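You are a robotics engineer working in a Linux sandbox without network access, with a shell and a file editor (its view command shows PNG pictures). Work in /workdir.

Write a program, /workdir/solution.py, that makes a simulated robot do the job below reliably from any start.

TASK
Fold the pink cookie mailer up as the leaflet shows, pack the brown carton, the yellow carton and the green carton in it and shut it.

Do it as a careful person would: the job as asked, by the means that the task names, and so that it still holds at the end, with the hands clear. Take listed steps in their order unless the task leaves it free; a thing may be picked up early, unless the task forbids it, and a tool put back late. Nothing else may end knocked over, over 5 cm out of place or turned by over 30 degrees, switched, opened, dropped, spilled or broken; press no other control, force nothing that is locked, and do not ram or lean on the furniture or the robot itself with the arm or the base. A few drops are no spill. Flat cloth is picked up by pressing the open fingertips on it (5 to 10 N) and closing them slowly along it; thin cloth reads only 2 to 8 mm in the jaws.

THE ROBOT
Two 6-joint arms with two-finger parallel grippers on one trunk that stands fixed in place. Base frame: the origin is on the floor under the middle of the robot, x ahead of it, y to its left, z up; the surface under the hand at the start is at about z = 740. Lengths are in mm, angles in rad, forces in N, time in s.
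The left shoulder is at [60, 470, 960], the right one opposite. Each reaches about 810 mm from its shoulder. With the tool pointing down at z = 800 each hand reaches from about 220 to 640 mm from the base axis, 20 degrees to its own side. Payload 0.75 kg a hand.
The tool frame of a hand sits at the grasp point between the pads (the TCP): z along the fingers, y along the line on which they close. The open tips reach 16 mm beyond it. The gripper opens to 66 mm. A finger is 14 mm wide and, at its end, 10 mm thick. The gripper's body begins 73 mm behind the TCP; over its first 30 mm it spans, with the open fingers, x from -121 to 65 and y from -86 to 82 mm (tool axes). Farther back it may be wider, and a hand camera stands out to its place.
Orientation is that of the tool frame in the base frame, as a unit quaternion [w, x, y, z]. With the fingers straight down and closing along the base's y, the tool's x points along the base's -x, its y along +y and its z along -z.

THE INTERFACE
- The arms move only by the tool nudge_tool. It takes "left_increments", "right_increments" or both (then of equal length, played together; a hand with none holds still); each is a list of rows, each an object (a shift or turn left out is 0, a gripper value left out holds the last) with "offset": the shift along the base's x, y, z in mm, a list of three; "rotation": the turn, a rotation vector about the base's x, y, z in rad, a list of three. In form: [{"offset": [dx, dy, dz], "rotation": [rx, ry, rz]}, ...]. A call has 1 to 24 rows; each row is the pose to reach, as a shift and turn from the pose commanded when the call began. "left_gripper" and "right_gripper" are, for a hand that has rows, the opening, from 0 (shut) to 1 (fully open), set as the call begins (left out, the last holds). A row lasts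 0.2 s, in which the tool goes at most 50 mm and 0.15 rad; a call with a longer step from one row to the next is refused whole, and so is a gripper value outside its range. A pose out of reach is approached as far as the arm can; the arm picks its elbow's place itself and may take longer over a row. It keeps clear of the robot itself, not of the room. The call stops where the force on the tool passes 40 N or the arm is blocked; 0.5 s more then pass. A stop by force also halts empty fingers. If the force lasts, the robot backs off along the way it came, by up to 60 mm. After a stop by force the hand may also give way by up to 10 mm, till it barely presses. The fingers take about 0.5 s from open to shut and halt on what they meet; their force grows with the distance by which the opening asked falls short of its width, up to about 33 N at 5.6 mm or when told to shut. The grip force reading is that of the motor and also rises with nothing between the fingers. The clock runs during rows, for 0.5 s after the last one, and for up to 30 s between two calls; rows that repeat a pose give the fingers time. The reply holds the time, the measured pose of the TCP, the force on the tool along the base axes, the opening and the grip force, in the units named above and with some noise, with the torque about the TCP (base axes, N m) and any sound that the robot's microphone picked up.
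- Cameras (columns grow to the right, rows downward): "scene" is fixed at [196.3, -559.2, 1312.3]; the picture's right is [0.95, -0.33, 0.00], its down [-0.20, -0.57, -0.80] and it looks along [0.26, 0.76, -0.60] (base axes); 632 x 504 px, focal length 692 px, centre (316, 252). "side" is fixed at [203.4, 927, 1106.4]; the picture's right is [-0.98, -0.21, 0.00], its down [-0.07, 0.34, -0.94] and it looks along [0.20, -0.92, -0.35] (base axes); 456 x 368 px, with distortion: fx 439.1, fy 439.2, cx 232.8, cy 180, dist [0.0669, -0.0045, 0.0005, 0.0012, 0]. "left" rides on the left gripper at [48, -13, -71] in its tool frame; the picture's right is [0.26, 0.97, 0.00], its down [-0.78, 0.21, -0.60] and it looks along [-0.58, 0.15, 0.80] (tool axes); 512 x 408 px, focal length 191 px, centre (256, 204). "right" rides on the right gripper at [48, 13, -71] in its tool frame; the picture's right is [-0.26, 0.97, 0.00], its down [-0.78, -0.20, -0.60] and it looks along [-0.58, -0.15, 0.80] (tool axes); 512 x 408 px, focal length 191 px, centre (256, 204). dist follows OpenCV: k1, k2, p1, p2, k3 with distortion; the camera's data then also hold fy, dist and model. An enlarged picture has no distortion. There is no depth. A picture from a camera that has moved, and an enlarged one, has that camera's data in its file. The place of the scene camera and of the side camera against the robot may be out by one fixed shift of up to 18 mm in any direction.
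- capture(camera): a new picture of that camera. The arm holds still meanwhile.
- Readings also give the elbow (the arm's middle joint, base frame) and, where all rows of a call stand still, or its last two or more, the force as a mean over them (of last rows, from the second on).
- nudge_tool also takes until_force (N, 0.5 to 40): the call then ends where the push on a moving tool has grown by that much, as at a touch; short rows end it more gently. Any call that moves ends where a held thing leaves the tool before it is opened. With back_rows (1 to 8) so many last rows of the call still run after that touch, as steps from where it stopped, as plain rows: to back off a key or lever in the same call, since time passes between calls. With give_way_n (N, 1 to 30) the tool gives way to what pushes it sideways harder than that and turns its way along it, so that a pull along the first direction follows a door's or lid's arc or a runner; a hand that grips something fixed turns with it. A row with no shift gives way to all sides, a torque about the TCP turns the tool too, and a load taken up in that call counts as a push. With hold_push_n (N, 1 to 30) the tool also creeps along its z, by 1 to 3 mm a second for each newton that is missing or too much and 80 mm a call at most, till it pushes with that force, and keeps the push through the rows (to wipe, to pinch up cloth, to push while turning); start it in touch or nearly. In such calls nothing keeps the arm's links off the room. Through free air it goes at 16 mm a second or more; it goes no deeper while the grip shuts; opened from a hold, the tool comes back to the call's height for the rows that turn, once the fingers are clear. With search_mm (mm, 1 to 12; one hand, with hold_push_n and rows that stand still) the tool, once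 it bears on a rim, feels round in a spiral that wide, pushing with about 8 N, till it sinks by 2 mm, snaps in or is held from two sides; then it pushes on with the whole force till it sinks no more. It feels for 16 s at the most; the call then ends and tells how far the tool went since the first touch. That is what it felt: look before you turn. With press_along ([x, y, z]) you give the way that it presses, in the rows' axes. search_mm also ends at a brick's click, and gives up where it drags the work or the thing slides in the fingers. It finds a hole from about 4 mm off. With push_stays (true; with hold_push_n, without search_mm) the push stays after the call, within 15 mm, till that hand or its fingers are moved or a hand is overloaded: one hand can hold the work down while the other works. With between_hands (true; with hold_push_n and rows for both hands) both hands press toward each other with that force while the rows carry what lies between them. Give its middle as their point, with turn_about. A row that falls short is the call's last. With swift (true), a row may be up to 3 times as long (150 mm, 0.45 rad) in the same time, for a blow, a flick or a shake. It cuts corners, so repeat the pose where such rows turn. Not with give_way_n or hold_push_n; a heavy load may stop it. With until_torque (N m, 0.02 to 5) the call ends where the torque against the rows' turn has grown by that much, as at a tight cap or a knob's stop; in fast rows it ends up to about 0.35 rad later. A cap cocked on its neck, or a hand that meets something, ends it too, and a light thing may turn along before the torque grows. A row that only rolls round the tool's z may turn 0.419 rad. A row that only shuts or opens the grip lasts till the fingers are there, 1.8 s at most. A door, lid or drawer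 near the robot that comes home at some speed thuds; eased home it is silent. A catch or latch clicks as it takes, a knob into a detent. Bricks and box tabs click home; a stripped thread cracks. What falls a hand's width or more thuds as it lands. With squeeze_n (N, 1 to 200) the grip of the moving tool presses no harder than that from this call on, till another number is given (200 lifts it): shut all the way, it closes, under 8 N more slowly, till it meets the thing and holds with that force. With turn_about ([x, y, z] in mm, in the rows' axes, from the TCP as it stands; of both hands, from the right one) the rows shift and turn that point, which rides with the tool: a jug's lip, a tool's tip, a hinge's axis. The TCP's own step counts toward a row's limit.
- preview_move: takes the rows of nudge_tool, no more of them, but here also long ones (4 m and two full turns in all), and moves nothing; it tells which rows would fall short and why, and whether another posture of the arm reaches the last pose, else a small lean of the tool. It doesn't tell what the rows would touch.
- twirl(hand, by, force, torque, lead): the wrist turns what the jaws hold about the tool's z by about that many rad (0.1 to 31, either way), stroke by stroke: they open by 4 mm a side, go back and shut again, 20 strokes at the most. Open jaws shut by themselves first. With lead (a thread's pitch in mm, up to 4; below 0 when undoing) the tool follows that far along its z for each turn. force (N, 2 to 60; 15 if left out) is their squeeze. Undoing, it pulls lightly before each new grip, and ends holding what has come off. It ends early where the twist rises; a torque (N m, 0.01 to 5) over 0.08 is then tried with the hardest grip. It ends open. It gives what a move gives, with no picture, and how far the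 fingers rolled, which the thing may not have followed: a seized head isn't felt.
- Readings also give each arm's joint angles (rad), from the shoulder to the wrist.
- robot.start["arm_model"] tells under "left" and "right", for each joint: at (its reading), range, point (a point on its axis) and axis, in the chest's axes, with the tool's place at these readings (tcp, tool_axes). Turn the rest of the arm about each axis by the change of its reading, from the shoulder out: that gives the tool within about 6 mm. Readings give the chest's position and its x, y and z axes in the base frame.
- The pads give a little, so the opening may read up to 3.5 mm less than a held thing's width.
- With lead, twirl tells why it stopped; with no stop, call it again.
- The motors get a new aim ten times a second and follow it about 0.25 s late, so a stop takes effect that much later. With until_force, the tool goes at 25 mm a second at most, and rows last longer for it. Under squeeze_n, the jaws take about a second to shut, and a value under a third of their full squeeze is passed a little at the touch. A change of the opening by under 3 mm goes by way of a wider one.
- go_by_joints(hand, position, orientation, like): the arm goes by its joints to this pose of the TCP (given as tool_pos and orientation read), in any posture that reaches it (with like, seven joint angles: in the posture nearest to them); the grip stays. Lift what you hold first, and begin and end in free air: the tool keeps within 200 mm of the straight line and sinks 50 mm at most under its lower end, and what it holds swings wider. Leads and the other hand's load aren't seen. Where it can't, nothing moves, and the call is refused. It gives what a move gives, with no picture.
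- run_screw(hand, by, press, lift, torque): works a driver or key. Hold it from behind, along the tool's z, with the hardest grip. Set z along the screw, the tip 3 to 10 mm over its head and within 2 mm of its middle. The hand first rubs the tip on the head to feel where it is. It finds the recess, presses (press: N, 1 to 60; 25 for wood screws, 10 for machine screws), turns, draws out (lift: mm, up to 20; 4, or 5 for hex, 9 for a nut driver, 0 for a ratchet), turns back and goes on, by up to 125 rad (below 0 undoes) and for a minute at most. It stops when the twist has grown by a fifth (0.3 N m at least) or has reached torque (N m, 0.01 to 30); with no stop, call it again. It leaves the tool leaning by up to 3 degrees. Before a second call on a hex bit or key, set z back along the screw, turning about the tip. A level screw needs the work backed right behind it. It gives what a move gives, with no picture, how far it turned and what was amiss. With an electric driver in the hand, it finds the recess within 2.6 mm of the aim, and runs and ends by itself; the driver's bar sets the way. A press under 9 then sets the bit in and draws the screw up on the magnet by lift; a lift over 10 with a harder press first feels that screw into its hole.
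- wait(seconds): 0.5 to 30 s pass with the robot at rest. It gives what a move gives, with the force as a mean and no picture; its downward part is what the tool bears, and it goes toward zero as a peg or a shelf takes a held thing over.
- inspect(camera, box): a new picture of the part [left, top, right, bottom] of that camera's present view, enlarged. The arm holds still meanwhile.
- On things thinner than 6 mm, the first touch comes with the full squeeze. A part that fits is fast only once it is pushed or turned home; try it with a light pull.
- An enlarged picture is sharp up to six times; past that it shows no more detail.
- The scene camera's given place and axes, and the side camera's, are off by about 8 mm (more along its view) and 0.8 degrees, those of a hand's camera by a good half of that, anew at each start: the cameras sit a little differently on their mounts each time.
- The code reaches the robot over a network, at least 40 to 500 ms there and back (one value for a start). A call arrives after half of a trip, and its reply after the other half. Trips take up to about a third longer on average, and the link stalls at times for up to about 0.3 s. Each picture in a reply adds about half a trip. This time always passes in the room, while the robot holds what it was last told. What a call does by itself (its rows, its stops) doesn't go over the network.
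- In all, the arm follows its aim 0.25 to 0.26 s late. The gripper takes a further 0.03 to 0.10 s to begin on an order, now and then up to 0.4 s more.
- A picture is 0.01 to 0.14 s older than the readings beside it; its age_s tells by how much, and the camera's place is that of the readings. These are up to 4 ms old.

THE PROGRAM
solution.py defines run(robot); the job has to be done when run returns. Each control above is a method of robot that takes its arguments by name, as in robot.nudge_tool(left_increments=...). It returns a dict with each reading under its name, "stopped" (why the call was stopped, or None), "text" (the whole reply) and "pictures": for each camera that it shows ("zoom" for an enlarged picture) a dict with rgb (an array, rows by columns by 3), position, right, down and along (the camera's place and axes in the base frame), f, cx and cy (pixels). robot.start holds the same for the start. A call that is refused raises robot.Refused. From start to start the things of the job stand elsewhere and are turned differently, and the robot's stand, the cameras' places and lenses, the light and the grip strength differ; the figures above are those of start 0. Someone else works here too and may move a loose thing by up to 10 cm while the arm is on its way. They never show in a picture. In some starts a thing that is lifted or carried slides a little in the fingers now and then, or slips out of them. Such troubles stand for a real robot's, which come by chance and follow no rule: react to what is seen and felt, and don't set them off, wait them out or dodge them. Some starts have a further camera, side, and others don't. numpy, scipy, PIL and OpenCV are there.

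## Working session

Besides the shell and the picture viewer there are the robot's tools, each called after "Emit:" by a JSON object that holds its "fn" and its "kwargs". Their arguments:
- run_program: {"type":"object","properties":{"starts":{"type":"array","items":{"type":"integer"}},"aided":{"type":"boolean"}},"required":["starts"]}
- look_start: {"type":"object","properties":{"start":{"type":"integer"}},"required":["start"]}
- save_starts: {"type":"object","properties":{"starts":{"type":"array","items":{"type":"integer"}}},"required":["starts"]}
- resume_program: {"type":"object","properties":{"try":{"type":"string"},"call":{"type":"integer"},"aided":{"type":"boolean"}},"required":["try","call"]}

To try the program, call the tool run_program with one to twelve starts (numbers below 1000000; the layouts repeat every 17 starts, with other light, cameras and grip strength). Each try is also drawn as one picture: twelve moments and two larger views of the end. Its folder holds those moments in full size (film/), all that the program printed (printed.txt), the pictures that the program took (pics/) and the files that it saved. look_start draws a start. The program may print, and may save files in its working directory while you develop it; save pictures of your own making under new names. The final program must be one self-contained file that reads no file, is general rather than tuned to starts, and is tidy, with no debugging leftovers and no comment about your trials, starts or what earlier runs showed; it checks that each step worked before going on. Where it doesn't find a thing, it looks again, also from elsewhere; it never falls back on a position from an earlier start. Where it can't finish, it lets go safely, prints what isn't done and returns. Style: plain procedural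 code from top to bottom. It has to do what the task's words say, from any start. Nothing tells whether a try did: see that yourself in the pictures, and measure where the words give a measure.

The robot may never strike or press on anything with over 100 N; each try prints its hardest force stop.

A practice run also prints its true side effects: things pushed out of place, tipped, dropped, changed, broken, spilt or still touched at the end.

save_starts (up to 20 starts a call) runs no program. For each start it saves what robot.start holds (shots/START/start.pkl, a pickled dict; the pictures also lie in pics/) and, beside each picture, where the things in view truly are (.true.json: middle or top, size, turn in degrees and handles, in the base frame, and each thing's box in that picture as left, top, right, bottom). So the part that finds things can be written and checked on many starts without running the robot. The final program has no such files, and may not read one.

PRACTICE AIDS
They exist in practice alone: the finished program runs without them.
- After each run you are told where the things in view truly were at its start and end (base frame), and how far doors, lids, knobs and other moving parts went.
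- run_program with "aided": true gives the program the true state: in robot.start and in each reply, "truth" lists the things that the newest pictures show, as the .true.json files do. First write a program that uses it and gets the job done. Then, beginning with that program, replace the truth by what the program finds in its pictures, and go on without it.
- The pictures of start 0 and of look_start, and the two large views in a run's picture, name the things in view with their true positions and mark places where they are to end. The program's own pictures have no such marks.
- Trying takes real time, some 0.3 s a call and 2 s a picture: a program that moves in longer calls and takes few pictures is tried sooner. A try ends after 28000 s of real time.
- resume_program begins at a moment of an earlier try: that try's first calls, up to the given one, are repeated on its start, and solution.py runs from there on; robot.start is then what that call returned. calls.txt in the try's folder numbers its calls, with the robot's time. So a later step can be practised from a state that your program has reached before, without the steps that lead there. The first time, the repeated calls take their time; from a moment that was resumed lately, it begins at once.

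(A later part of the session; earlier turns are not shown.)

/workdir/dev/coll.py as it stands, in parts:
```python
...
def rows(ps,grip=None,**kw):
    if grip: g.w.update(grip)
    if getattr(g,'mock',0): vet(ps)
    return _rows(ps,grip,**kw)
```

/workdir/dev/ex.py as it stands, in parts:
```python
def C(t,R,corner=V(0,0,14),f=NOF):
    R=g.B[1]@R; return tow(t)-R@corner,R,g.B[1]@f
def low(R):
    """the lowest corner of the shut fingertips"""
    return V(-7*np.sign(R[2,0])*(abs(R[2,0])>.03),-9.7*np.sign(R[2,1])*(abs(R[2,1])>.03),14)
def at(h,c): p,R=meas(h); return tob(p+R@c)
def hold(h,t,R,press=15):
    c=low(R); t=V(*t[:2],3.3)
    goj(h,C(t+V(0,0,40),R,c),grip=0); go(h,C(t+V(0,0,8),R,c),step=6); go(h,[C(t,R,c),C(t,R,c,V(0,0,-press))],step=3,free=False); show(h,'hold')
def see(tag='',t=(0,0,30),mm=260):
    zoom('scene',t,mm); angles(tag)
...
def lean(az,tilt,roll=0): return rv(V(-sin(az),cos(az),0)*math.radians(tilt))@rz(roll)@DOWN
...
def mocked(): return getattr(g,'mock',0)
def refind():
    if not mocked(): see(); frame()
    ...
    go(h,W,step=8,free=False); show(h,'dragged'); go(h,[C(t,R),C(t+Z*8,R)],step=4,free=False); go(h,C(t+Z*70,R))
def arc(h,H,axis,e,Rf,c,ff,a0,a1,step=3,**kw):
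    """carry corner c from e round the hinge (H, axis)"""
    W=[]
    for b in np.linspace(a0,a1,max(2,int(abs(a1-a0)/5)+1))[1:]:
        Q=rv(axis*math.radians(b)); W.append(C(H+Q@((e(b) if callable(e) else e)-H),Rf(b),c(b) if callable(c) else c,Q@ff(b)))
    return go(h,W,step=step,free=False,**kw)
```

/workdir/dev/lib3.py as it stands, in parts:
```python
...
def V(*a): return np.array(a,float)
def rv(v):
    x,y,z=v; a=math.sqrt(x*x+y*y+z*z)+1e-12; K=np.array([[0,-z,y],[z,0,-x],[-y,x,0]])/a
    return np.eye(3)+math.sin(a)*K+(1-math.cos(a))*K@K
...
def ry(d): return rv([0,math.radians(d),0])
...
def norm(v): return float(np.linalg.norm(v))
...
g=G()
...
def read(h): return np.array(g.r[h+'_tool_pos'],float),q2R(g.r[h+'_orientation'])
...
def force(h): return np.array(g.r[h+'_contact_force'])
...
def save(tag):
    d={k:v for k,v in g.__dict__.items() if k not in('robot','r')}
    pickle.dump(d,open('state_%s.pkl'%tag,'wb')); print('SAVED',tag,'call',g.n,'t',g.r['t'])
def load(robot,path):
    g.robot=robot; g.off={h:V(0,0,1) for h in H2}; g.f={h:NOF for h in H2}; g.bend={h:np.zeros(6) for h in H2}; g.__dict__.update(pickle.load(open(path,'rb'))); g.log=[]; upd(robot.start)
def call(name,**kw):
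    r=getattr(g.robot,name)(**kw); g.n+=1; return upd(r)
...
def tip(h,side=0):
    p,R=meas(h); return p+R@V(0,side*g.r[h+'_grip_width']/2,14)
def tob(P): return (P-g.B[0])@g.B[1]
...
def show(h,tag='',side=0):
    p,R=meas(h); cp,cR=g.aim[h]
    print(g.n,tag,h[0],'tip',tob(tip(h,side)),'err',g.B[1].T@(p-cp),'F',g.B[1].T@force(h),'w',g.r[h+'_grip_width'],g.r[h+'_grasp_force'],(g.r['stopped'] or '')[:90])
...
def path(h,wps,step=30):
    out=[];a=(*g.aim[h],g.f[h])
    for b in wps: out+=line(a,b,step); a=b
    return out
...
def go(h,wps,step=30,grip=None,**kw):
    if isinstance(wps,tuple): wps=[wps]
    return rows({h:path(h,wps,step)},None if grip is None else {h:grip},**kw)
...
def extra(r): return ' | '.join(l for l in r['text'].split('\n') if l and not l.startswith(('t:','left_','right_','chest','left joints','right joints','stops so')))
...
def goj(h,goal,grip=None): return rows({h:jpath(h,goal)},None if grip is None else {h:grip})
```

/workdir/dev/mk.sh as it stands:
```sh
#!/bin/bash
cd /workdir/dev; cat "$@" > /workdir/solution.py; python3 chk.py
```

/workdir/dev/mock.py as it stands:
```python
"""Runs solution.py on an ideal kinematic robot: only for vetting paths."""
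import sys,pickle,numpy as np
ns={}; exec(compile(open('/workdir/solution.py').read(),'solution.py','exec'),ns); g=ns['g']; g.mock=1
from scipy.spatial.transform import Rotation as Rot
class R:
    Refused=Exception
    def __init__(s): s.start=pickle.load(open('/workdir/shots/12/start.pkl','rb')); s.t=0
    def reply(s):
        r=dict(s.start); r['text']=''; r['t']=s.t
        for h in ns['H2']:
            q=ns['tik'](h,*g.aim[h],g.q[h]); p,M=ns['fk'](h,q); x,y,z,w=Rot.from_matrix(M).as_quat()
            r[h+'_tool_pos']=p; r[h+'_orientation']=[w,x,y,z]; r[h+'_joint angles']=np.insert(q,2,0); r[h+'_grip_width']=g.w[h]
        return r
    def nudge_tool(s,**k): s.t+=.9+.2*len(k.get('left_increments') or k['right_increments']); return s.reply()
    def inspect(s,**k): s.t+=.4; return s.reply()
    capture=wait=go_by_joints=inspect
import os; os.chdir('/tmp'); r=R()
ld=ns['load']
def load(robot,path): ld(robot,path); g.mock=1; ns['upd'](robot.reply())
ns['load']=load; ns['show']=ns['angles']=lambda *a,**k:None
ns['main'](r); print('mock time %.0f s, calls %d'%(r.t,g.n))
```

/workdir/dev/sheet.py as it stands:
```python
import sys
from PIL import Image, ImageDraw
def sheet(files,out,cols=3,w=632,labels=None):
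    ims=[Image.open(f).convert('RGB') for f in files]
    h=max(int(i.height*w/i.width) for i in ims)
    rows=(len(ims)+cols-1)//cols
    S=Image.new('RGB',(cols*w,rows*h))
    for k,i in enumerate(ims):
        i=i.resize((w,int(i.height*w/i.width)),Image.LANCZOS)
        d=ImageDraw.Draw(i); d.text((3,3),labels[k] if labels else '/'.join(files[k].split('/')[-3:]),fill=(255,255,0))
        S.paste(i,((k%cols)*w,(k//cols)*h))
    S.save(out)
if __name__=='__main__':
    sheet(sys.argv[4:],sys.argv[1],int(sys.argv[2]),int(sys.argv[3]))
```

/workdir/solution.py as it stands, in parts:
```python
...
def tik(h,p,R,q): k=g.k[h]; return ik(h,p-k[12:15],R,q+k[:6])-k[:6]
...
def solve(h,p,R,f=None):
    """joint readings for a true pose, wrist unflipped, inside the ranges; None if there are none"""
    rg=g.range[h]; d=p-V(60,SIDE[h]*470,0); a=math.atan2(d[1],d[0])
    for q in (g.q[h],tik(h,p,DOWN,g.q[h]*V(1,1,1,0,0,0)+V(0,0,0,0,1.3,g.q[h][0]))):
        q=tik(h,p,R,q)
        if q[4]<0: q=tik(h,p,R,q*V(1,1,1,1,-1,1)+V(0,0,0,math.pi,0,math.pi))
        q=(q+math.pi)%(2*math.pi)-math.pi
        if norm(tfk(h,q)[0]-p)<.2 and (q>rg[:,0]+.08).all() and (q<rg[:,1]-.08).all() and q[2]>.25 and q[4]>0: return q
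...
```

Emit:
{"fn": "resume_program", "kwargs": {"try": "041_start12", "call": 52, "aided": true}}

```text
start 12: the program ran to its end; ended at 217 s after 39 calls; force stops 0; side effects: order box is still touched; picture: runs/043_start12/film.png
truly, at the start (base frame, mm): pink cookie mailer middle [359.0, 110.0, 741.0], turned -81.0 degrees; brown carton middle [499.0, -126.0, 754.0], turned -180.0 degrees; pink cookie mailer inside top [363.0, 111.0, 743.0], turned -81.0 degrees; yellow carton middle [381.0, -163.0, 754.0], turned 39.0 degrees; green carton middle [273.0, -218.0, 754.0], turned 24.0 degrees; orange star disc middle [368.0, -436.0, 760.0], turned -90.0 degrees; blue clover disc middle [448.0, -436.0, 760.0], turned -90.0 degrees; pink cookie mailer right inner wall middle [386.0, -74.0, 741.0], turned to -0.0 degrees (shut 90.0, open 0.0); wooden disc rest middle [368.0, -436.0, 749.0], turned -90.0 degrees; yellow flower disc middle [288.0, -436.0, 760.0], turned -90.0 degrees; pink cookie mailer right wall top middle [382.0, -43.0, 741.0], turned to -0.0 degrees (shut 90.0, open 0.0); pink cookie mailer front wall middle [279.0, 99.0, 741.0], turned to 0.0 degrees (shut 90.0, open 0.0); red press knob middle [543.0, -436.0, 754.0], turned -90.0 degrees; pink cookie mailer left front ear middle [264.0, 210.0, 741.0], turned to -0.0 degrees (shut 90.0, open 0.0); pink cookie mailer right outer wall middle [377.0, -11.0, 741.0], turned to -0.0 degrees (shut 90.0, open 0.0); pink cookie mailer right front ear middle [297.0, -12.0, 741.0], turned to -0.0 degrees (shut 90.0, open 0.0)
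truly, at the end (base frame, mm): pink cookie mailer middle [368.0, 70.0, 741.0], turned -84.0 degrees; brown carton middle [499.0, -126.0, 754.0], turned -180.0 degrees; pink cookie mailer inside top [372.0, 71.0, 743.0], turned -84.0 degrees; yellow carton middle [386.0, -188.0, 754.0], turned 34.0 degrees; green carton middle [273.0, -218.0, 754.0], turned 24.0 degrees; pink cookie mailer back wall middle [448.0, 78.0, 742.0], turned to 0.0 degrees (shut 90.0, open 0.0); pink cookie mailer right outer wall middle [380.0, -52.0, 742.0], turned to 0.2 degrees (shut 90.0, open 0.0); pink cookie mailer front wall middle [288.0, 62.0, 742.0], turned to 0.2 degrees (shut 90.0, open 0.0); pink cookie mailer left front ear middle [278.0, 174.0, 742.0], turned to 0.2 degrees (shut 90.0, open 0.0); pink cookie mailer right back ear middle [458.0, -34.0, 742.0], turned to 0.1 degrees (shut 90.0, open 0.0); pink cookie mailer right front ear middle [300.0, -50.0, 742.0], turned to 0.2 degrees (shut 90.0, open 0.0); pink cookie mailer right wall top middle [383.0, -84.0, 742.0], turned to 0.2 degrees (shut 90.0, open 0.0); pink cookie mailer left outer wall middle [355.0, 192.0, 742.0], turned to 0.2 degrees (shut 90.0, open 0.0); pink cookie mailer left wall top middle [352.0, 224.0, 742.0], turned to 0.0 degrees (shut 90.0, open 0.0); pink cookie mailer right inner wall middle [386.0, -115.0, 742.0], turned to 0.2 degrees (shut 90.0, open 0.0); pink cookie mailer lid middle [526.0, 86.0, 742.0], turned to -0.0 degrees (shut 90.0, open 0.0)
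truly, parts that move: pink cookie mailer right inner wall turns from 90 (shut) to 0 (open) degrees: -0 at the start, -0 to 0.2 on the way, 0.2 at the end; pink cookie mailer right wall top turns from 90 (shut) to 0 (open) degrees: -0 at the start, -0 to 0.2 on the way, 0.2 at the end; pink cookie mailer front wall turns from 90 (shut) to 0 (open) degrees: 0 at the start, 0 to 7.3 on the way, 0.2 at the end; pink cookie mailer left front ear turns from 90 (shut) to 0 (open) degrees: -0 at the start, -0 to 0.3 on the way, 0.2 at the end; pink cookie mailer right outer wall turns from 90 (shut) to 0 (open) degrees: -0 at the start, -0 to 0.3 on the way, 0.2 at the end; pink cookie mailer right front ear turns from 90 (shut) to 0 (open) degrees: -0 at the start, -0 to 0.2 on the way, 0.2 at the end; pink cookie mailer left inner wall turns from 90 (shut) to 0 (open) degrees: 0 at the start, 0 to 0 on the way, 0 at the end; pink cookie mailer left wall top turns from 90 (shut) to 0 (open) degrees: 0 at the start, 0 to 0 on the way, 0 at the end
55 press l tip [19.  30.2  3.5] err [-1.   0.2 -0. ] F [ 0.7  1.2 18.1] w 65.5 0.1 
[-0.01, -0.02, 0.05]
56 dragged l tip [16.6 32.   2.8] err [-3.3  1.9 -0.7] F [-5.9  8.2 18.2] w 65.2 0.0 
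[337.8 102.6 741.7] 5.055756430795028 [-0.68, -0.1, -0.08]
57  ANG  [330.0, 109.0, 741.0] 8.0 0
58 dragged l tip [16.  31.4  3.5] err [-3.8  1.3 -0. ] F [-6.9  8.9 19.4] w 65.2 0.0 
[350.2  88.4 741.7] 3.370504287196718 [-0.68, -0.09, -0.13]
59  ANG  [341.0, 96.0, 741.0] 8.0 0
60 dragged l tip [16.4 30.2  3.7] err [-3.4  0.1  0.2] F [-7.5  8.1 19. ] w 65.0 0.1 
[362.6  74.2 741.7] 1.6852521435983756 [-0.7, -0.06, -0.16]
61  ANG  [353.0, 82.0, 741.0] 8.0 0
62 dragged l tip [15.2 30.7  3.1] err [-4.6  0.6 -0.4] F [-8.4  8.3 19.2] w 65.2 0.0 
[375.   60.  741.7] 0.0 [-0.35, -0.05, -0.06]
63  ANG  [364.0, 70.0, 741.0] 7.0 0
67  ANG  [364.0, 70.0, 742.0] 7.0 0
SAVED work call 67 t 165.6
70 hold r tip [ 10.  -25.6   7.4] err [-0.  -0.1 -1.3] F [ 4.2  3.5 16.4] w 0.0 25.4 
71  ANG  [364.0, 70.0, 741.0] 7.0 0
[  7. -33.  14.] [-31.8   0.4 -17.9]
75 push l tip [-78.8  39.6   4.9] err [-4.   0.9 -1.8] F [-14.9   7.2   9.5] w 66.2 0.1 
[-111.4   46.4    1.5] [-111.4   46.4   -0.1]
8 [-106.9   47.8    8.4] at 7.1 r 55.9 [-2.4 -3.4 -6.5]
77  ANG fw=7 [368.0, 70.0, 741.0] 6.0 0
20 [-93.6  46.1  24.3] at 28.3 r 48.0 [-0.6 -0.1 -2.9]
79  ANG  [368.0, 70.0, 741.0] 6.0 0
40 [-84.9  46.9  38.2] at 47.7 r 49.7 [-0.4 -0.6 -3.4]
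81  ANG  [368.0, 70.0, 741.0] 6.0 0
60 [-71.4  47.8  49.4] at 67.4 r 51.9 [-1.2  0.9 -1.8]
83  ANG  [368.0, 70.0, 741.0] 6.0 0
75 [-61.   48.2  52.3] at 79.3 r 51.7 [-2.1  3.   0.6]
85  ANG  [368.0, 70.0, 741.0] 6.0 0
90 [-49.3  48.   53.8] at 92.3 r 52.3 [-2.7  2.9  0. ]
87  ANG  [368.0, 70.0, 741.0] 6.0 0
SAVED up call 87 t 201.9
89  ANG  [368.0, 70.0, 741.0] 6.0 0
91  ANG  [368.0, 70.0, 741.0] 6.0 0
```

```bash
cd /workdir/dev; cat > e.py <<'E'
def main(robot):
    load(robot,'/workdir/runs/043_start12/state_work.pkl'); g.leaf=650
    hold('right',V(10,-30,5),lean(-90,50,90),25); refind()
    h='left'; d=V(-1,0,0); e=V(-108.8,45,0); R=ry(-4)@lean(90,25,-90); H=V(-51.4,0,1.5)
    c=V(low(R)[0],-33*np.sign(R[0,1]),14); e=V(*e[:2],1.5)
    goj(h,C(e+d*10+Z*40,R,c),grip=66); go(h,C(e+d*9+Z*8,R,c),step=6); go(h,C(e+d*7+Z*3,R,c),step=2)
    go(h,[C(e+d*4,R,c,-Z*1.5),C(e,R,c,-Z*1.5)],step=2,free=False); print(at(h,c),force(h)); save('edge')
    u=(g.B[1]@-d).tolist()
    for dz in ([0]*5,np.arange(1,11)*1.5,np.arange(1,11)*1.5):
        r=call('nudge_tool',left_increments=[{'offset':[0,0,float(z)]} for z in dz],hold_push_n=5,press_along=u,push_stays=True)
        print(at(h,c),force(h),r['t'],extra(r)); see('',(-50,0,30),150)
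    show('right')
E
./mk.sh lib3.py model.py vis1.py cal2.py coll.py ex.py e.py
```

```text
(no output)
```

Emit:
{"fn": "resume_program", "kwargs": {"try": "043_start12", "call": 67, "aided": true}}

```text
start 12: the program ran to its end; ended at 196 s after 14 calls; force stops 0; side effects: order box is still touched; order box front is still touched; picture: runs/044_start12/film.png
truly, at the start (base frame, mm): pink cookie mailer middle [359.0, 110.0, 741.0], turned -81.0 degrees; brown carton middle [499.0, -126.0, 754.0], turned -180.0 degrees; pink cookie mailer inside top [363.0, 111.0, 743.0], turned -81.0 degrees; yellow carton middle [381.0, -163.0, 754.0], turned 39.0 degrees; green carton middle [273.0, -218.0, 754.0], turned 24.0 degrees; orange star disc middle [368.0, -436.0, 760.0], turned -90.0 degrees; blue clover disc middle [448.0, -436.0, 760.0], turned -90.0 degrees; pink cookie mailer right inner wall middle [386.0, -74.0, 741.0], turned to -0.0 degrees (shut 90.0, open 0.0); wooden disc rest middle [368.0, -436.0, 749.0], turned -90.0 degrees; yellow flower disc middle [288.0, -436.0, 760.0], turned -90.0 degrees; pink cookie mailer right wall top middle [382.0, -43.0, 741.0], turned to -0.0 degrees (shut 90.0, open 0.0); pink cookie mailer front wall middle [279.0, 99.0, 741.0], turned to 0.0 degrees (shut 90.0, open 0.0); red press knob middle [543.0, -436.0, 754.0], turned -90.0 degrees; pink cookie mailer left front ear middle [264.0, 210.0, 741.0], turned to -0.0 degrees (shut 90.0, open 0.0); pink cookie mailer right outer wall middle [377.0, -11.0, 741.0], turned to -0.0 degrees (shut 90.0, open 0.0); pink cookie mailer right front ear middle [297.0, -12.0, 741.0], turned to -0.0 degrees (shut 90.0, open 0.0)
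truly, at the end (base frame, mm): pink cookie mailer middle [366.0, 71.0, 741.0], turned -84.0 degrees; brown carton middle [499.0, -126.0, 754.0], turned -180.0 degrees; pink cookie mailer inside top [370.0, 71.0, 743.0], turned -84.0 degrees; yellow carton middle [386.0, -188.0, 754.0], turned 33.0 degrees; green carton middle [273.0, -218.0, 754.0], turned 24.0 degrees; pink cookie mailer front wall middle [287.0, 63.0, 747.0], turned to 11.5 degrees (shut 90.0, open 0.0); pink cookie mailer left front ear middle [276.0, 174.0, 747.0], turned to 0.3 degrees (shut 90.0, open 0.0); pink cookie mailer back wall middle [446.0, 79.0, 741.0], turned to 0.0 degrees (shut 90.0, open 0.0); pink cookie mailer right outer wall middle [379.0, -51.0, 742.0], turned to 0.1 degrees (shut 90.0, open 0.0); pink cookie mailer right back ear middle [456.0, -33.0, 742.0], turned to 0.1 degrees (shut 90.0, open 0.0); pink cookie mailer left outer wall middle [353.0, 193.0, 742.0], turned to 0.0 degrees (shut 90.0, open 0.0); pink cookie mailer right front ear middle [299.0, -49.0, 747.0], turned to 0.2 degrees (shut 90.0, open 0.0); pink cookie mailer right wall top middle [382.0, -83.0, 742.0], turned to 0.2 degrees (shut 90.0, open 0.0); pink cookie mailer left wall top middle [350.0, 225.0, 742.0], turned to 0.0 degrees (shut 90.0, open 0.0); pink cookie mailer right inner wall middle [385.0, -115.0, 742.0], turned to 0.3 degrees (shut 90.0, open 0.0); pink cookie mailer left inner wall middle [347.0, 256.0, 742.0], turned to 0.0 degrees (shut 90.0, open 0.0)
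truly, parts that move: pink cookie mailer right inner wall turns from 90 (shut) to 0 (open) degrees: -0 at the start, -0 to 0.3 on the way, 0.3 at the end; pink cookie mailer right wall top turns from 90 (shut) to 0 (open) degrees: -0 at the start, -0 to 0.3 on the way, 0.2 at the end; pink cookie mailer front wall turns from 90 (shut) to 0 (open) degrees: 0 at the start, 0 to 11.5 on the way, 11.5 at the end; pink cookie mailer left front ear turns from 90 (shut) to 0 (open) degrees: -0 at the start, -0 to 0.3 on the way, 0.3 at the end; pink cookie mailer right outer wall turns from 90 (shut) to 0 (open) degrees: -0 at the start, -0 to 0.2 on the way, 0.1 at the end; pink cookie mailer right front ear turns from 90 (shut) to 0 (open) degrees: -0 at the start, -0 to 0.2 on the way, 0.2 at the end; pink cookie mailer left inner wall turns from 90 (shut) to 0 (open) degrees: 0 at the start, 0 to 0 on the way, 0 at the end; pink cookie mailer left wall top turns from 90 (shut) to 0 (open) degrees: 0 at the start, 0 to 0 on the way, 0 at the end
70 hold r tip [  8.9 -24.8   8. ] err [-1.1  0.7 -0.7] F [ 3.3  2.4 27.7] w 0.1 26.0 
71  ANG  [364.0, 70.0, 741.0] 7.0 0
[-112.9   45.4    0.7] [-5.9  4.4  5.5]
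SAVED edge call 75 t 186.4
[-111.8   45.7    0.4] [-7.4  3.6  5.5] 188.2 
77  ANG  [364.0, 70.0, 741.0] 7.0 0
[-111.1   49.     1. ] [-6.1 -3.1 -4.2] 191.6 
79  ANG fw=1 [364.0, 70.0, 741.0] 7.0 0
[-107.7   51.3   11.9] [-6.1 -1.5 -5.7] 194.9 
81  ANG fw=11 [366.0, 71.0, 741.0] 6.0 0
81  r tip [  7.8 -25.8   7.4] err [-2.1 -0.3 -1.3] F [ 0.6  0.1 24.3] w 0.1 25.8
```

```bash
cd /workdir/dev; cat > e.py <<'E'
def main(robot):
    load(robot,'/workdir/runs/044_start12/state_edge.pkl'); g.leaf=650
    h='left'; d=V(-1,0,0); e=V(-108.8,45,1.5); R=ry(-4)@lean(90,25,-90); H=V(-51.4,0,1.5)
    c=V(low(R)[0],-33*np.sign(R[0,1]),14)
    go(h,C(e-d*1.5,R,c,-Z*1-d*9),step=3,free=False); print(at(h,c),force(h))
    a0=0
    for a in (8,20,40,60,75,90):
        arc(h,H,V(0,1,0),lambda b:e-d*(1.5+min(b*.1,6)),lambda b:R,c,lambda b:-d*max(0,9-b*.15)+Z*min(4.5,.5+b*.2),a0,a); a0=a
        r=(at(h,c)-H); print(a,at(h,c),'at %.1f r %.1f'%(math.degrees(math.atan2(r[2],-r[0])),norm(r[::2])),g.B[1].T@force(h)); see('',(-50,0,30),150)
    save('up')
    p,R=g.aim[h]; go(h,(p+g.B[1]@V(-40,0,0),R),step=4); see('',(-50,0,30),150); call('wait',seconds=10); see('',(-50,0,30),150)
E
./mk.sh lib3.py model.py vis1.py cal2.py coll.py ex.py e.py
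```

```text
(no output)
```

Emit:
{"fn": "resume_program", "kwargs": {"try": "044_start12", "call": 75, "aided": true}}

```text
start 12: the program ran to its end; ended at 218 s after 17 calls; force stops 0; side effects: order box is still touched; picture: runs/045_start12/film.png
truly, at the start (base frame, mm): pink cookie mailer middle [359.0, 110.0, 741.0], turned -81.0 degrees; brown carton middle [499.0, -126.0, 754.0], turned -180.0 degrees; pink cookie mailer inside top [363.0, 111.0, 743.0], turned -81.0 degrees; yellow carton middle [381.0, -163.0, 754.0], turned 39.0 degrees; green carton middle [273.0, -218.0, 754.0], turned 24.0 degrees; orange star disc middle [368.0, -436.0, 760.0], turned -90.0 degrees; blue clover disc middle [448.0, -436.0, 760.0], turned -90.0 degrees; pink cookie mailer right inner wall middle [386.0, -74.0, 741.0], turned to -0.0 degrees (shut 90.0, open 0.0); wooden disc rest middle [368.0, -436.0, 749.0], turned -90.0 degrees; yellow flower disc middle [288.0, -436.0, 760.0], turned -90.0 degrees; pink cookie mailer right wall top middle [382.0, -43.0, 741.0], turned to -0.0 degrees (shut 90.0, open 0.0); pink cookie mailer front wall middle [279.0, 99.0, 741.0], turned to 0.0 degrees (shut 90.0, open 0.0); red press knob middle [543.0, -436.0, 754.0], turned -90.0 degrees; pink cookie mailer left front ear middle [264.0, 210.0, 741.0], turned to -0.0 degrees (shut 90.0, open 0.0); pink cookie mailer right outer wall middle [377.0, -11.0, 741.0], turned to -0.0 degrees (shut 90.0, open 0.0); pink cookie mailer right front ear middle [297.0, -12.0, 741.0], turned to -0.0 degrees (shut 90.0, open 0.0)
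truly, at the end (base frame, mm): pink cookie mailer middle [370.0, 70.0, 741.0], turned -85.0 degrees; brown carton middle [499.0, -126.0, 754.0], turned -180.0 degrees; pink cookie mailer inside top [374.0, 70.0, 743.0], turned -85.0 degrees; yellow carton middle [386.0, -188.0, 754.0], turned 33.0 degrees; green carton middle [273.0, -218.0, 754.0], turned 24.0 degrees; pink cookie mailer front wall middle [290.0, 63.0, 741.0], turned to 0.0 degrees (shut 90.0, open 0.0); pink cookie mailer right outer wall middle [381.0, -52.0, 742.0], turned to 0.2 degrees (shut 90.0, open 0.0); pink cookie mailer back wall middle [451.0, 76.0, 742.0], turned to 0.0 degrees (shut 90.0, open 0.0); pink cookie mailer left front ear middle [282.0, 175.0, 742.0], turned to 0.3 degrees (shut 90.0, open 0.0); pink cookie mailer right back ear middle [459.0, -36.0, 742.0], turned to 0.1 degrees (shut 90.0, open 0.0); pink cookie mailer right front ear middle [301.0, -49.0, 742.0], turned to 0.2 degrees (shut 90.0, open 0.0); pink cookie mailer right wall top middle [383.0, -85.0, 742.0], turned to 0.2 degrees (shut 90.0, open 0.0); pink cookie mailer left outer wall middle [360.0, 192.0, 742.0], turned to 0.4 degrees (shut 90.0, open 0.0); pink cookie mailer left wall top middle [357.0, 224.0, 742.0], turned to -0.0 degrees (shut 90.0, open 0.0); pink cookie mailer right inner wall middle [386.0, -116.0, 742.0], turned to 0.2 degrees (shut 90.0, open 0.0); pink cookie mailer lid middle [529.0, 83.0, 742.0], turned to -0.0 degrees (shut 90.0, open 0.0)
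truly, parts that move: pink cookie mailer right inner wall turns from 90 (shut) to 0 (open) degrees: -0 at the start, -0 to 0.3 on the way, 0.2 at the end; pink cookie mailer right wall top turns from 90 (shut) to 0 (open) degrees: -0 at the start, -0 to 0.3 on the way, 0.2 at the end; pink cookie mailer front wall turns from 90 (shut) to 0 (open) degrees: 0 at the start, 0 to 13.6 on the way, 0 at the end; pink cookie mailer left front ear turns from 90 (shut) to 0 (open) degrees: -0 at the start, -0 to 0.3 on the way, 0.3 at the end; pink cookie mailer right outer wall turns from 90 (shut) to 0 (open) degrees: -0 at the start, -0 to 0.3 on the way, 0.2 at the end; pink cookie mailer right front ear turns from 90 (shut) to 0 (open) degrees: -0 at the start, -0 to 0.3 on the way, 0.2 at the end; pink cookie mailer left inner wall turns from 90 (shut) to 0 (open) degrees: 0 at the start, 0 to 0 on the way, 0 at the end; pink cookie mailer left wall top turns from 90 (shut) to 0 (open) degrees: 0 at the start, 0 to 0 on the way, -0 at the end
[-106.9   47.8   -0.1] [-9.7  1.2 -1.1]
8 [-105.1   47.5    5.8] at 4.6 r 53.9 [-9.3  1.4 -6. ]
78  ANG fw=5 [369.0, 70.0, 741.0] 5.0 0
20 [-102.7   47.8   14. ] at 13.7 r 52.8 [-9.9  5.  -5.7]
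80  ANG fw=14 [370.0, 70.0, 741.0] 5.0 0
40 [-80.5  44.7  38.6] at 51.9 r 47.2 [-0.2  0.6 -3.6]
82  ANG  [370.0, 70.0, 741.0] 5.0 0
60 [-68.8  43.6  48. ] at 69.5 r 49.6 [-1.2  0.3 -3.1]
84  ANG  [370.0, 70.0, 741.0] 5.0 0
75 [-56.7  46.   52.7] at 84.0 r 51.4 [-3.2  2.6  1.4]
86  ANG  [370.0, 70.0, 741.0] 5.0 0
90 [-43.4  47.2  52.5] at 98.9 r 51.6 [-3.4  3.3  1.1]
88  ANG  [370.0, 70.0, 741.0] 5.0 0
SAVED up call 88 t 202.7
90  ANG  [370.0, 70.0, 741.0] 5.0 0
92  ANG  [370.0, 70.0, 741.0] 5.0 0
```

```bash
cd /workdir/dev; cat >> ex.py <<'E'
def held(h,W,step=3,press=25,k=.8):
    """h follows W while the other hand holds the blank down and takes the push"""
    o=OTHER[h]; A=path(h,W,step); p,R=g.aim[o]
    return rows({h:A,o:[(p,R,-w[2]*V(k,k,0)-Z*press) for w in A]},free=False)
def ring(H,axis,e,Rf,c,ff,a0,a1):
    W=[]
    for b in np.linspace(a0,a1,max(2,int(abs(a1-a0)/5)+1))[1:]:
        Q=rv(axis*math.radians(b)); W.append(C(H+Q@((e(b) if callable(e) else e)-H),Rf(b),c(b) if callable(c) else c,Q@ff(b)))
    return W
E
python3 - <<'E'
s=open('ex.py').read()
a=s.index('def arc('); b=s.index('def held(')
open('ex.py','w').write(s[:a]+s[b:])
E
cat > e.py <<'E'
def main(robot):
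    load(robot,'/workdir/runs/044_start12/state_edge.pkl'); g.leaf=650
    h='left'; d=V(-1,0,0); e=V(-108.8,45,1.5); R=ry(-4)@lean(90,25,-90); H=V(-51.4,0,1.5)
    c=V(low(R)[0],-33*np.sign(R[0,1]),14)
    held(h,[C(e-d*1.5,R,c,-Z*1-d*9)]); print(at(h,c),force(h))
    a0=0
    for a in (20,40,60,75,90):
        held(h,ring(H,V(0,1,0),lambda b:e-d*(1.5+min(b*.1,6)),lambda b:R,c,lambda b:-d*np.interp(b,[40,80],[9,0])+Z*min(4.5,.5+b*.3),a0,a),4); a0=a
        r=(at(h,c)-H); print(a,at(h,c),'at %.1f r %.1f'%(math.degrees(math.atan2(r[2],-r[0])),norm(r[::2])),g.B[1].T@force(h),tob(tip('right'))); see('',(-50,0,30),150)
        if g.T['front wall']['now']<a*.3 and not mocked(): return
    save('up')
    p,R=g.aim[h]; held(h,[(p+g.B[1]@V(-40,0,0),R)],4); see('',(-50,0,30),150); call('wait',seconds=10); see('',(-50,0,30),150)
E
./mk.sh lib3.py model.py vis1.py cal2.py coll.py ex.py e.py;  python3 mock.py | grep -E 'VET|REACH|mock|Err'
```

```text
   VET 75 drag l:plate-stand 10@0/3
   VET 76 drag l:plate-stand 11@0/8
mock time 19 s, calls 90
```

Emit:
{"fn": "resume_program", "kwargs": {"try": "044_start12", "call": 75, "aided": true}}

```text
start 12: the program ran to its end; ended at 191 s after 3 calls; force stops 0; side effects: order box is still touched; picture: runs/046_start12/film.png
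truly, at the start (base frame, mm): pink cookie mailer middle [359.0, 110.0, 741.0], turned -81.0 degrees; brown carton middle [499.0, -126.0, 754.0], turned -180.0 degrees; pink cookie mailer inside top [363.0, 111.0, 743.0], turned -81.0 degrees; yellow carton middle [381.0, -163.0, 754.0], turned 39.0 degrees; green carton middle [273.0, -218.0, 754.0], turned 24.0 degrees; orange star disc middle [368.0, -436.0, 760.0], turned -90.0 degrees; blue clover disc middle [448.0, -436.0, 760.0], turned -90.0 degrees; pink cookie mailer right inner wall middle [386.0, -74.0, 741.0], turned to -0.0 degrees (shut 90.0, open 0.0); wooden disc rest middle [368.0, -436.0, 749.0], turned -90.0 degrees; yellow flower disc middle [288.0, -436.0, 760.0], turned -90.0 degrees; pink cookie mailer right wall top middle [382.0, -43.0, 741.0], turned to -0.0 degrees (shut 90.0, open 0.0); pink cookie mailer front wall middle [279.0, 99.0, 741.0], turned to 0.0 degrees (shut 90.0, open 0.0); red press knob middle [543.0, -436.0, 754.0], turned -90.0 degrees; pink cookie mailer left front ear middle [264.0, 210.0, 741.0], turned to -0.0 degrees (shut 90.0, open 0.0); pink cookie mailer right outer wall middle [377.0, -11.0, 741.0], turned to -0.0 degrees (shut 90.0, open 0.0); pink cookie mailer right front ear middle [297.0, -12.0, 741.0], turned to -0.0 degrees (shut 90.0, open 0.0)
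truly, at the end (base frame, mm): pink cookie mailer middle [371.0, 69.0, 741.0], turned -86.0 degrees; brown carton middle [499.0, -126.0, 754.0], turned -180.0 degrees; pink cookie mailer inside top [375.0, 70.0, 743.0], turned -86.0 degrees; yellow carton middle [386.0, -189.0, 754.0], turned 33.0 degrees; green carton middle [273.0, -218.0, 754.0], turned 24.0 degrees; pink cookie mailer front wall middle [291.0, 63.0, 741.0], turned to 0.0 degrees (shut 90.0, open 0.0); pink cookie mailer left front ear middle [284.0, 175.0, 742.0], turned to 0.4 degrees (shut 90.0, open 0.0); pink cookie mailer right outer wall middle [381.0, -53.0, 742.0], turned to 0.5 degrees (shut 90.0, open 0.0); pink cookie mailer back wall middle [452.0, 75.0, 742.0], turned to 0.1 degrees (shut 90.0, open 0.0); pink cookie mailer left outer wall middle [362.0, 191.0, 742.0], turned to 0.4 degrees (shut 90.0, open 0.0); pink cookie mailer right front ear middle [301.0, -49.0, 742.0], turned to 0.7 degrees (shut 90.0, open 0.0); pink cookie mailer right back ear middle [459.0, -37.0, 742.0], turned to 0.1 degrees (shut 90.0, open 0.0); pink cookie mailer right wall top middle [383.0, -85.0, 742.0], turned to 0.2 degrees (shut 90.0, open 0.0); pink cookie mailer left wall top middle [359.0, 224.0, 742.0], turned to -0.0 degrees (shut 90.0, open 0.0); pink cookie mailer left inner wall middle [357.0, 255.0, 742.0], turned to -0.0 degrees (shut 90.0, open 0.0); pink cookie mailer left back ear middle [441.0, 187.0, 742.0], turned to 0.5 degrees (shut 90.0, open 0.0)
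truly, parts that move: pink cookie mailer right inner wall turns from 90 (shut) to 0 (open) degrees: -0 at the start, -0 to 0.3 on the way, 0.2 at the end; pink cookie mailer right wall top turns from 90 (shut) to 0 (open) degrees: -0 at the start, -0 to 0.3 on the way, 0.2 at the end; pink cookie mailer front wall turns from 90 (shut) to 0 (open) degrees: 0 at the start, 0 to 0.1 on the way, 0 at the end; pink cookie mailer left front ear turns from 90 (shut) to 0 (open) degrees: -0 at the start, -0 to 0.4 on the way, 0.4 at the end; pink cookie mailer right outer wall turns from 90 (shut) to 0 (open) degrees: -0 at the start, -0 to 0.5 on the way, 0.5 at the end; pink cookie mailer right front ear turns from 90 (shut) to 0 (open) degrees: -0 at the start, -0 to 0.7 on the way, 0.7 at the end; pink cookie mailer back wall turns from 90 (shut) to 0 (open) degrees: 0 at the start, 0 to 0.1 on the way, 0.1 at the end; pink cookie mailer right back ear turns from 90 (shut) to 0 (open) degrees: 0.1 at the start, 0.1 to 0.1 on the way, 0.1 at the end
[-107.3   46.6    1. ] [-14.5   3.8  -0.7]
20 [-85.3  45.7  23.6] at 33.1 r 40.5 [-0.1  0.7 -3.4] [ -8.7 -16.5   7.3]
78  ANG rfe=1 [371.0, 69.0, 741.0] 4.0 0
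```

```bash
cd /workdir/dev; cat > e.py <<'E'
def main(robot):
    load(robot,'/workdir/runs/043_start12/state_work.pkl'); g.leaf=650
    h='left'; d=g.B[1].T@V(.93,-.37,0)
    for name,t,R,w in (('table open',V(120,220,1.1),lean(150,0,-20),66),('table shut',V(120,220,1.1),lean(150,0,-20),0),('table lean20',V(120,220,1.1),lean(150,20,-20),0),('table lean40',V(120,220,1.1),lean(150,40,-20),0),('table side20',V(120,220,1.1),lean(150,20,-110),0),('card',V(20,30,3.4),lean(150,0,-20),0)):
        c=low(R); goj(h,C(t+Z*40,R,c),grip=w); go(h,C(t+Z*8,R,c),step=6); out=[]
        for press in (0,20):
            z=Z*(8 if press==0 else 0)
            if press: go(h,[C(t,R,c),C(t,R,c,-Z*press)],step=3,free=False)
            F=[]
            for s in (1,-1):
                go(h,C(t+z+d*s*20,R,c,-Z*press),step=6,free=False); f=g.B[1].T@force(h); F.append((f@d,f[2],(at(h,c)-t-d*s*20)@d))
            out.append(np.array(F)); go(h,C(t+z,R,c,-Z*press),step=8,free=False)
        print(name,out[0].ravel(),out[1].ravel(),'mu %.2f'%(((out[1][1,0]-out[1][0,0])-(out[0][1,0]-out[0][0,0]))/(out[1][:,1].sum()-out[0][:,1].sum())))
        go(h,[C(t,R,c),C(t+Z*40,R,c)],step=10,free=False)
    see()
E
./mk.sh lib3.py model.py vis1.py cal2.py coll.py ex.py e.py;  python3 mock.py 2>&1| grep -E 'VET|REACH|mock|Err'
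```

```text
  File "/workdir/dev/mock.py", line 21, in <module>
    ns['main'](r); print('mock time %.0f s, calls %d'%(r.t,g.n))
    if q is None: raise SystemError('out of reach %s %s'%(h,goal[0]))
SystemError: out of reach left [463.2 289.  799.1]
```

Emit:
{"fn": "resume_program", "kwargs": {"try": "043_start12", "call": 67, "aided": true}}

```text
start 12: the program ran to its end; ended at 181 s after 8 calls; force stops 1, the hardest at 44 N; side effects: none; picture: runs/047_start12/film.png
truly, at the start (base frame, mm): pink cookie mailer middle [359.0, 110.0, 741.0], turned -81.0 degrees; brown carton middle [499.0, -126.0, 754.0], turned -180.0 degrees; pink cookie mailer inside top [363.0, 111.0, 743.0], turned -81.0 degrees; yellow carton middle [381.0, -163.0, 754.0], turned 39.0 degrees; green carton middle [273.0, -218.0, 754.0], turned 24.0 degrees; orange star disc middle [368.0, -436.0, 760.0], turned -90.0 degrees; blue clover disc middle [448.0, -436.0, 760.0], turned -90.0 degrees; pink cookie mailer right inner wall middle [386.0, -74.0, 741.0], turned to -0.0 degrees (shut 90.0, open 0.0); wooden disc rest middle [368.0, -436.0, 749.0], turned -90.0 degrees; yellow flower disc middle [288.0, -436.0, 760.0], turned -90.0 degrees; pink cookie mailer right wall top middle [382.0, -43.0, 741.0], turned to -0.0 degrees (shut 90.0, open 0.0); pink cookie mailer front wall middle [279.0, 99.0, 741.0], turned to 0.0 degrees (shut 90.0, open 0.0); red press knob middle [543.0, -436.0, 754.0], turned -90.0 degrees; pink cookie mailer left front ear middle [264.0, 210.0, 741.0], turned to -0.0 degrees (shut 90.0, open 0.0); pink cookie mailer right outer wall middle [377.0, -11.0, 741.0], turned to -0.0 degrees (shut 90.0, open 0.0); pink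 cookie mailer right front ear middle [297.0, -12.0, 741.0], turned to -0.0 degrees (shut 90.0, open 0.0)
truly, at the end (base frame, mm): pink cookie mailer middle [364.0, 70.0, 742.0], turned -83.0 degrees; brown carton middle [499.0, -126.0, 754.0], turned -180.0 degrees; pink cookie mailer inside top [368.0, 70.0, 743.0], turned -83.0 degrees; yellow carton middle [386.0, -188.0, 754.0], turned 33.0 degrees; green carton middle [273.0, -218.0, 754.0], turned 24.0 degrees; pink cookie mailer left back ear middle [429.0, 191.0, 742.0], turned to 0.3 degrees (shut 90.0, open 0.0); pink cookie mailer left lid wing middle [510.0, 191.0, 742.0], turned to 0.0 degrees (shut 90.0, open 0.0); pink cookie mailer left inner wall middle [342.0, 255.0, 742.0], turned to 0.0 degrees (shut 90.0, open 0.0); pink cookie mailer left wall top middle [345.0, 223.0, 742.0], turned to 0.0 degrees (shut 90.0, open 0.0); pink cookie mailer left outer wall middle [349.0, 191.0, 742.0], turned to 0.0 degrees (shut 90.0, open 0.0); pink cookie mailer lid middle [523.0, 89.0, 742.0], turned to 0.0 degrees (shut 90.0, open 0.0); pink cookie mailer back wall middle [444.0, 80.0, 742.0], turned to 0.0 degrees (shut 90.0, open 0.0); pink cookie mailer left front ear middle [272.0, 172.0, 742.0], turned to 0.3 degrees (shut 90.0, open 0.0); pink cookie mailer tuck flap middle [597.0, 98.0, 742.0], turned to 0.0 degrees (shut 90.0, open 0.0); yellow flower disc middle [288.0, -436.0, 760.0], turned -90.0 degrees; orange star disc middle [368.0, -436.0, 760.0], turned -90.0 degrees
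truly, parts that move: pink cookie mailer right inner wall turns from 90 (shut) to 0 (open) degrees: -0 at the start, -0 to -0 on the way, -0 at the end; pink cookie mailer right wall top turns from 90 (shut) to 0 (open) degrees: -0 at the start, -0 to -0 on the way, -0 at the end; pink cookie mailer front wall turns from 90 (shut) to 0 (open) degrees: 0 at the start, 0 to 0 on the way, 0 at the end; pink cookie mailer left front ear turns from 90 (shut) to 0 (open) degrees: -0 at the start, -0 to 0.3 on the way, 0.3 at the end; pink cookie mailer right outer wall turns from 90 (shut) to 0 (open) degrees: -0 at the start, -0 to -0 on the way, -0 at the end; pink cookie mailer right front ear turns from 90 (shut) to 0 (open) degrees: -0 at the start, -0 to -0 on the way, -0 at the end; pink cookie mailer left inner wall turns from 90 (shut) to 0 (open) degrees: 0 at the start, 0 to 0 on the way, 0 at the end; pink cookie mailer left wall top turns from 90 (shut) to 0 (open) degrees: 0 at the start, 0 to 0 on the way, 0 at the end
   > stopped in row 4 (left hand): the force on the tool passed its limit at 44 N (the readings are from after the stop); the commanded pose is now the measured one
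ABORT stopped in row 4 (left hand): the force on the tool passed its limit at 44 N (the readings are from after the stop); the commanded pose is now the measured one
74  l tip [121.5 219.4   0.7] err [0. 0. 0.] F [ 1.2 -1.9  5.7] w 65.9 0.0 stopped in row 4 (left hand): the force on the tool passed its limit at 44 N (the readings
74  r tip [ -92.5 -441.4  255.8] err [0. 0. 0.] F [0.7 0.3 1.3] w 66.0 0.1 stopped in row 4 (left hand): the force on the tool passed its limit at 44 N (the readings
75 abort ANG  [364.0, 70.0, 742.0] 7.0 0
```

```bash
cd /workdir/dev; cat > e.py <<'E'
def main(robot):
    load(robot,'/workdir/runs/043_start12/state_work.pkl'); g.leaf=650; g.tolerate=1
    h='left'; d=g.B[1].T@V(.37,.93,0); t0=V(130,210,1.1)
    for name,t,R,w in (('table open',t0,lean(150,0,-110),66),('table shut',t0,lean(150,0,-110),0),('table lean20',t0,lean(150,20,-110),0),('table lean40',t0,lean(150,40,-110),0),('table side20',t0,lean(150,20,-60),0),('card',V(20,30,3.4),lean(150,0,-110),0)):
        c=low(R); goj(h,C(t+Z*40,R,c),grip=w); go(h,C(t+Z*8,R,c),step=6); out=[]
        for press in (0,12):
            z=Z*(8 if press==0 else 0)
            if press: go(h,[C(t,R,c),C(t,R,c,-Z*press)],step=3,free=False)
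            F=[]
            for s in (1,-1):
                go(h,C(t+z+d*s*45,R,c,-Z*press),step=9,free=False); f=g.B[1].T@force(h); F.append((f@d,f[2],(at(h,c)-t-d*s*45)@d))
            out.append(np.array(F))
        print(name,out[0].ravel(),out[1].ravel(),'mu %.2f'%(((out[1][1,0]-out[1][0,0])-(out[0][1,0]-out[0][0,0]))/(out[1][:,1].sum()-out[0][:,1].sum())))
        t=at(h,c); go(h,[C(t,R,c),C(t+Z*40,R,c)],step=10,free=False)
    see()
E
./mk.sh lib3.py model.py vis1.py cal2.py coll.py ex.py e.py;  python3 mock.py 2>&1| grep -E 'VET|REACH|mock|Err'
```

```text
  File "/workdir/dev/mock.py", line 21, in <module>
    ns['main'](r); print('mock time %.0f s, calls %d'%(r.t,g.n))
    if q is None: raise SystemError('out of reach %s %s'%(h,goal[0]))
SystemError: out of reach left [476.9 282.3 800.5]
```

```bash
cd /workdir/dev; cat > /tmp/t.py <<'E'
import pickle,numpy as np
ns={}; exec(open('/workdir/solution.py').read(),ns); globals().update(ns)
g.__dict__.update(pickle.load(open('/workdir/runs/043_start12/state_work.pkl','rb')))
print(np.round(g.range['left'],2).tolist())
for R in (lean(150,0,-110),lean(150,20,-110),lean(150,40,-110),lean(150,20,-60)):
    p,RR,_=C(V(130,210,40),R); q=tik('left',p,RR,g.q['left']); print(np.round(q,2).tolist(),solve('left',p,RR))
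E
python3 /tmp/t.py
```

```text
[[-3.05, 3.05], [-1.82, 1.22], [0.03, 3.11], [-3.05, 3.05], [-1.83, 2.2], [-3.05, 3.05]]
[0.43, 0.59, 1.62, -0.07, 0.96, -1.26] [ 0.4  0.6  1.6 -0.1  1.  -1.3]
[0.43, 0.44, 1.97, -0.06, 0.42, -1.28] [ 0.4  0.4  2.  -0.1  0.4 -1.3]
[0.42, 0.42, 2.23, -0.12, -0.17, -1.22] None
[0.43, 0.44, 1.97, -0.06, 0.42, -0.41] [ 0.4  0.4  2.  -0.1  0.4 -0.4]
```

```bash
cd /workdir/dev; sed -i 's/lean(150,40,-110)/lean(70,40,-110)/; s/lean(150,20,-110)/lean(70,15,-110)/; s/lean(150,20,-60)/lean(160,20,-110)/' e.py; ./mk.sh lib3.py model.py vis1.py cal2.py coll.py ex.py e.py;  python3 mock.py 2>&1| grep -E 'VET|REACH|mock|Err'
```

```text
mock time 129 s, calls 116
```

Emit:
{"fn": "resume_program", "kwargs": {"try": "043_start12", "call": 67, "aided": true}}

```text
start 12: the program ran to its end; ended at 296 s after 49 calls; force stops 0; side effects: none; picture: runs/048_start12/film.png
truly, at the start (base frame, mm): pink cookie mailer middle [359.0, 110.0, 741.0], turned -81.0 degrees; brown carton middle [499.0, -126.0, 754.0], turned -180.0 degrees; pink cookie mailer inside top [363.0, 111.0, 743.0], turned -81.0 degrees; yellow carton middle [381.0, -163.0, 754.0], turned 39.0 degrees; green carton middle [273.0, -218.0, 754.0], turned 24.0 degrees; orange star disc middle [368.0, -436.0, 760.0], turned -90.0 degrees; blue clover disc middle [448.0, -436.0, 760.0], turned -90.0 degrees; pink cookie mailer right inner wall middle [386.0, -74.0, 741.0], turned to -0.0 degrees (shut 90.0, open 0.0); wooden disc rest middle [368.0, -436.0, 749.0], turned -90.0 degrees; yellow flower disc middle [288.0, -436.0, 760.0], turned -90.0 degrees; pink cookie mailer right wall top middle [382.0, -43.0, 741.0], turned to -0.0 degrees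 (shut 90.0, open 0.0); pink cookie mailer front wall middle [279.0, 99.0, 741.0], turned to 0.0 degrees (shut 90.0, open 0.0); red press knob middle [543.0, -436.0, 754.0], turned -90.0 degrees; pink cookie mailer left front ear middle [264.0, 210.0, 741.0], turned to -0.0 degrees (shut 90.0, open 0.0); pink cookie mailer right outer wall middle [377.0, -11.0, 741.0], turned to -0.0 degrees (shut 90.0, open 0.0); pink cookie mailer right front ear middle [297.0, -12.0, 741.0], turned to -0.0 degrees (shut 90.0, open 0.0)
truly, at the end (base frame, mm): pink cookie mailer middle [351.0, 34.0, 742.0], turned -87.0 degrees; brown carton middle [499.0, -126.0, 754.0], turned -180.0 degrees; pink cookie mailer inside top [355.0, 34.0, 743.0], turned -87.0 degrees; yellow carton middle [386.0, -219.0, 754.0], turned 43.0 degrees; green carton middle [273.0, -218.0, 754.0], turned 24.0 degrees; pink cookie mailer back wall middle [431.0, 39.0, 742.0], turned to 0.0 degrees (shut 90.0, open 0.0); pink cookie mailer left outer wall middle [344.0, 156.0, 742.0], turned to 0.3 degrees (shut 90.0, open 0.0); pink cookie mailer left back ear middle [424.0, 151.0, 742.0], turned to 0.3 degrees (shut 90.0, open 0.0); pink cookie mailer front wall middle [271.0, 29.0, 742.0], turned to 0.2 degrees (shut 90.0, open 0.0); pink cookie mailer left wall top middle [342.0, 189.0, 742.0], turned to 0.0 degrees (shut 90.0, open 0.0); pink cookie mailer left front ear middle [266.0, 142.0, 742.0], turned to 0.3 degrees (shut 90.0, open 0.0); pink cookie mailer lid middle [510.0, 43.0, 742.0], turned to -0.0 degrees (shut 90.0, open 0.0); pink cookie mailer left lid wing middle [505.0, 146.0, 742.0], turned to 0.0 degrees (shut 90.0, open 0.0); pink cookie mailer left inner wall middle [340.0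, 220.0, 742.0], turned to 0.0 degrees (shut 90.0, open 0.0); pink cookie mailer right back ear middle [436.0, -74.0, 742.0], turned to 0.1 degrees (shut 90.0, open 0.0); pink cookie mailer right outer wall middle [358.0, -88.0, 742.0], turned to 0.3 degrees (shut 90.0, open 0.0)
truly, parts that move: pink cookie mailer right inner wall turns from 90 (shut) to 0 (open) degrees: -0 at the start, -0 to -0 on the way, -0 at the end; pink cookie mailer right wall top turns from 90 (shut) to 0 (open) degrees: -0 at the start, -0 to 0.3 on the way, 0.3 at the end; pink cookie mailer front wall turns from 90 (shut) to 0 (open) degrees: 0 at the start, 0 to 0.2 on the way, 0.2 at the end; pink cookie mailer left front ear turns from 90 (shut) to 0 (open) degrees: -0 at the start, -0 to 0.3 on the way, 0.3 at the end; pink cookie mailer right outer wall turns from 90 (shut) to 0 (open) degrees: -0 at the start, -0 to 0.3 on the way, 0.3 at the end; pink cookie mailer right front ear turns from 90 (shut) to 0 (open) degrees: -0 at the start, -0 to 0.2 on the way, 0.2 at the end; pink cookie mailer left inner wall turns from 90 (shut) to 0 (open) degrees: 0 at the start, 0 to 0 on the way, 0 at the end; pink cookie mailer left wall top turns from 90 (shut) to 0 (open) degrees: 0 at the start, 0 to 0 on the way, 0 at the end
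table open [0.2 1.9 2.1 1.5 0.1 1.1] [-15.8  21.9 -26.1  14.1  14.7  23.9] mu 0.83
table shut [-0.8 -0.3  0.4  1.4  0.5 -1. ] [-12.9  12.8 -22.   14.7  13.9  20.7] mu 0.96
table lean20 [-1.9  1.5 -0.6  0.5 -2.2 -1. ] [-14.9  15.4 -23.6   0.   -0.3  -0.1] mu 0.79
table lean40 [-1.5  2.  -0.2  1.1 -3.2 -0.2] [-14.8  16.1 -22.5  -0.2  -0.5   1.6] mu 0.71
table side20 [-0.8  1.6 -1.7  0.6  2.   0.6] [-15.8  15.3 -23.   16.7  14.7  25. ] mu 1.18
card [-2.7 -2.7  0.9  3.2  0.7  0.5] [-3.3  4.5 -3.4  8.6 16.  10.4] mu 0.27
116  ANG  [351.0, 34.0, 742.0] 3.0 0
```

```bash
cd /workdir; python3 dev/sheet.py v/a.png 2 600 runs/046_start12/film/11*.png $(ls runs/046_start12/pics/*zoom.png | tail -1)
```

```text
(no output)
```

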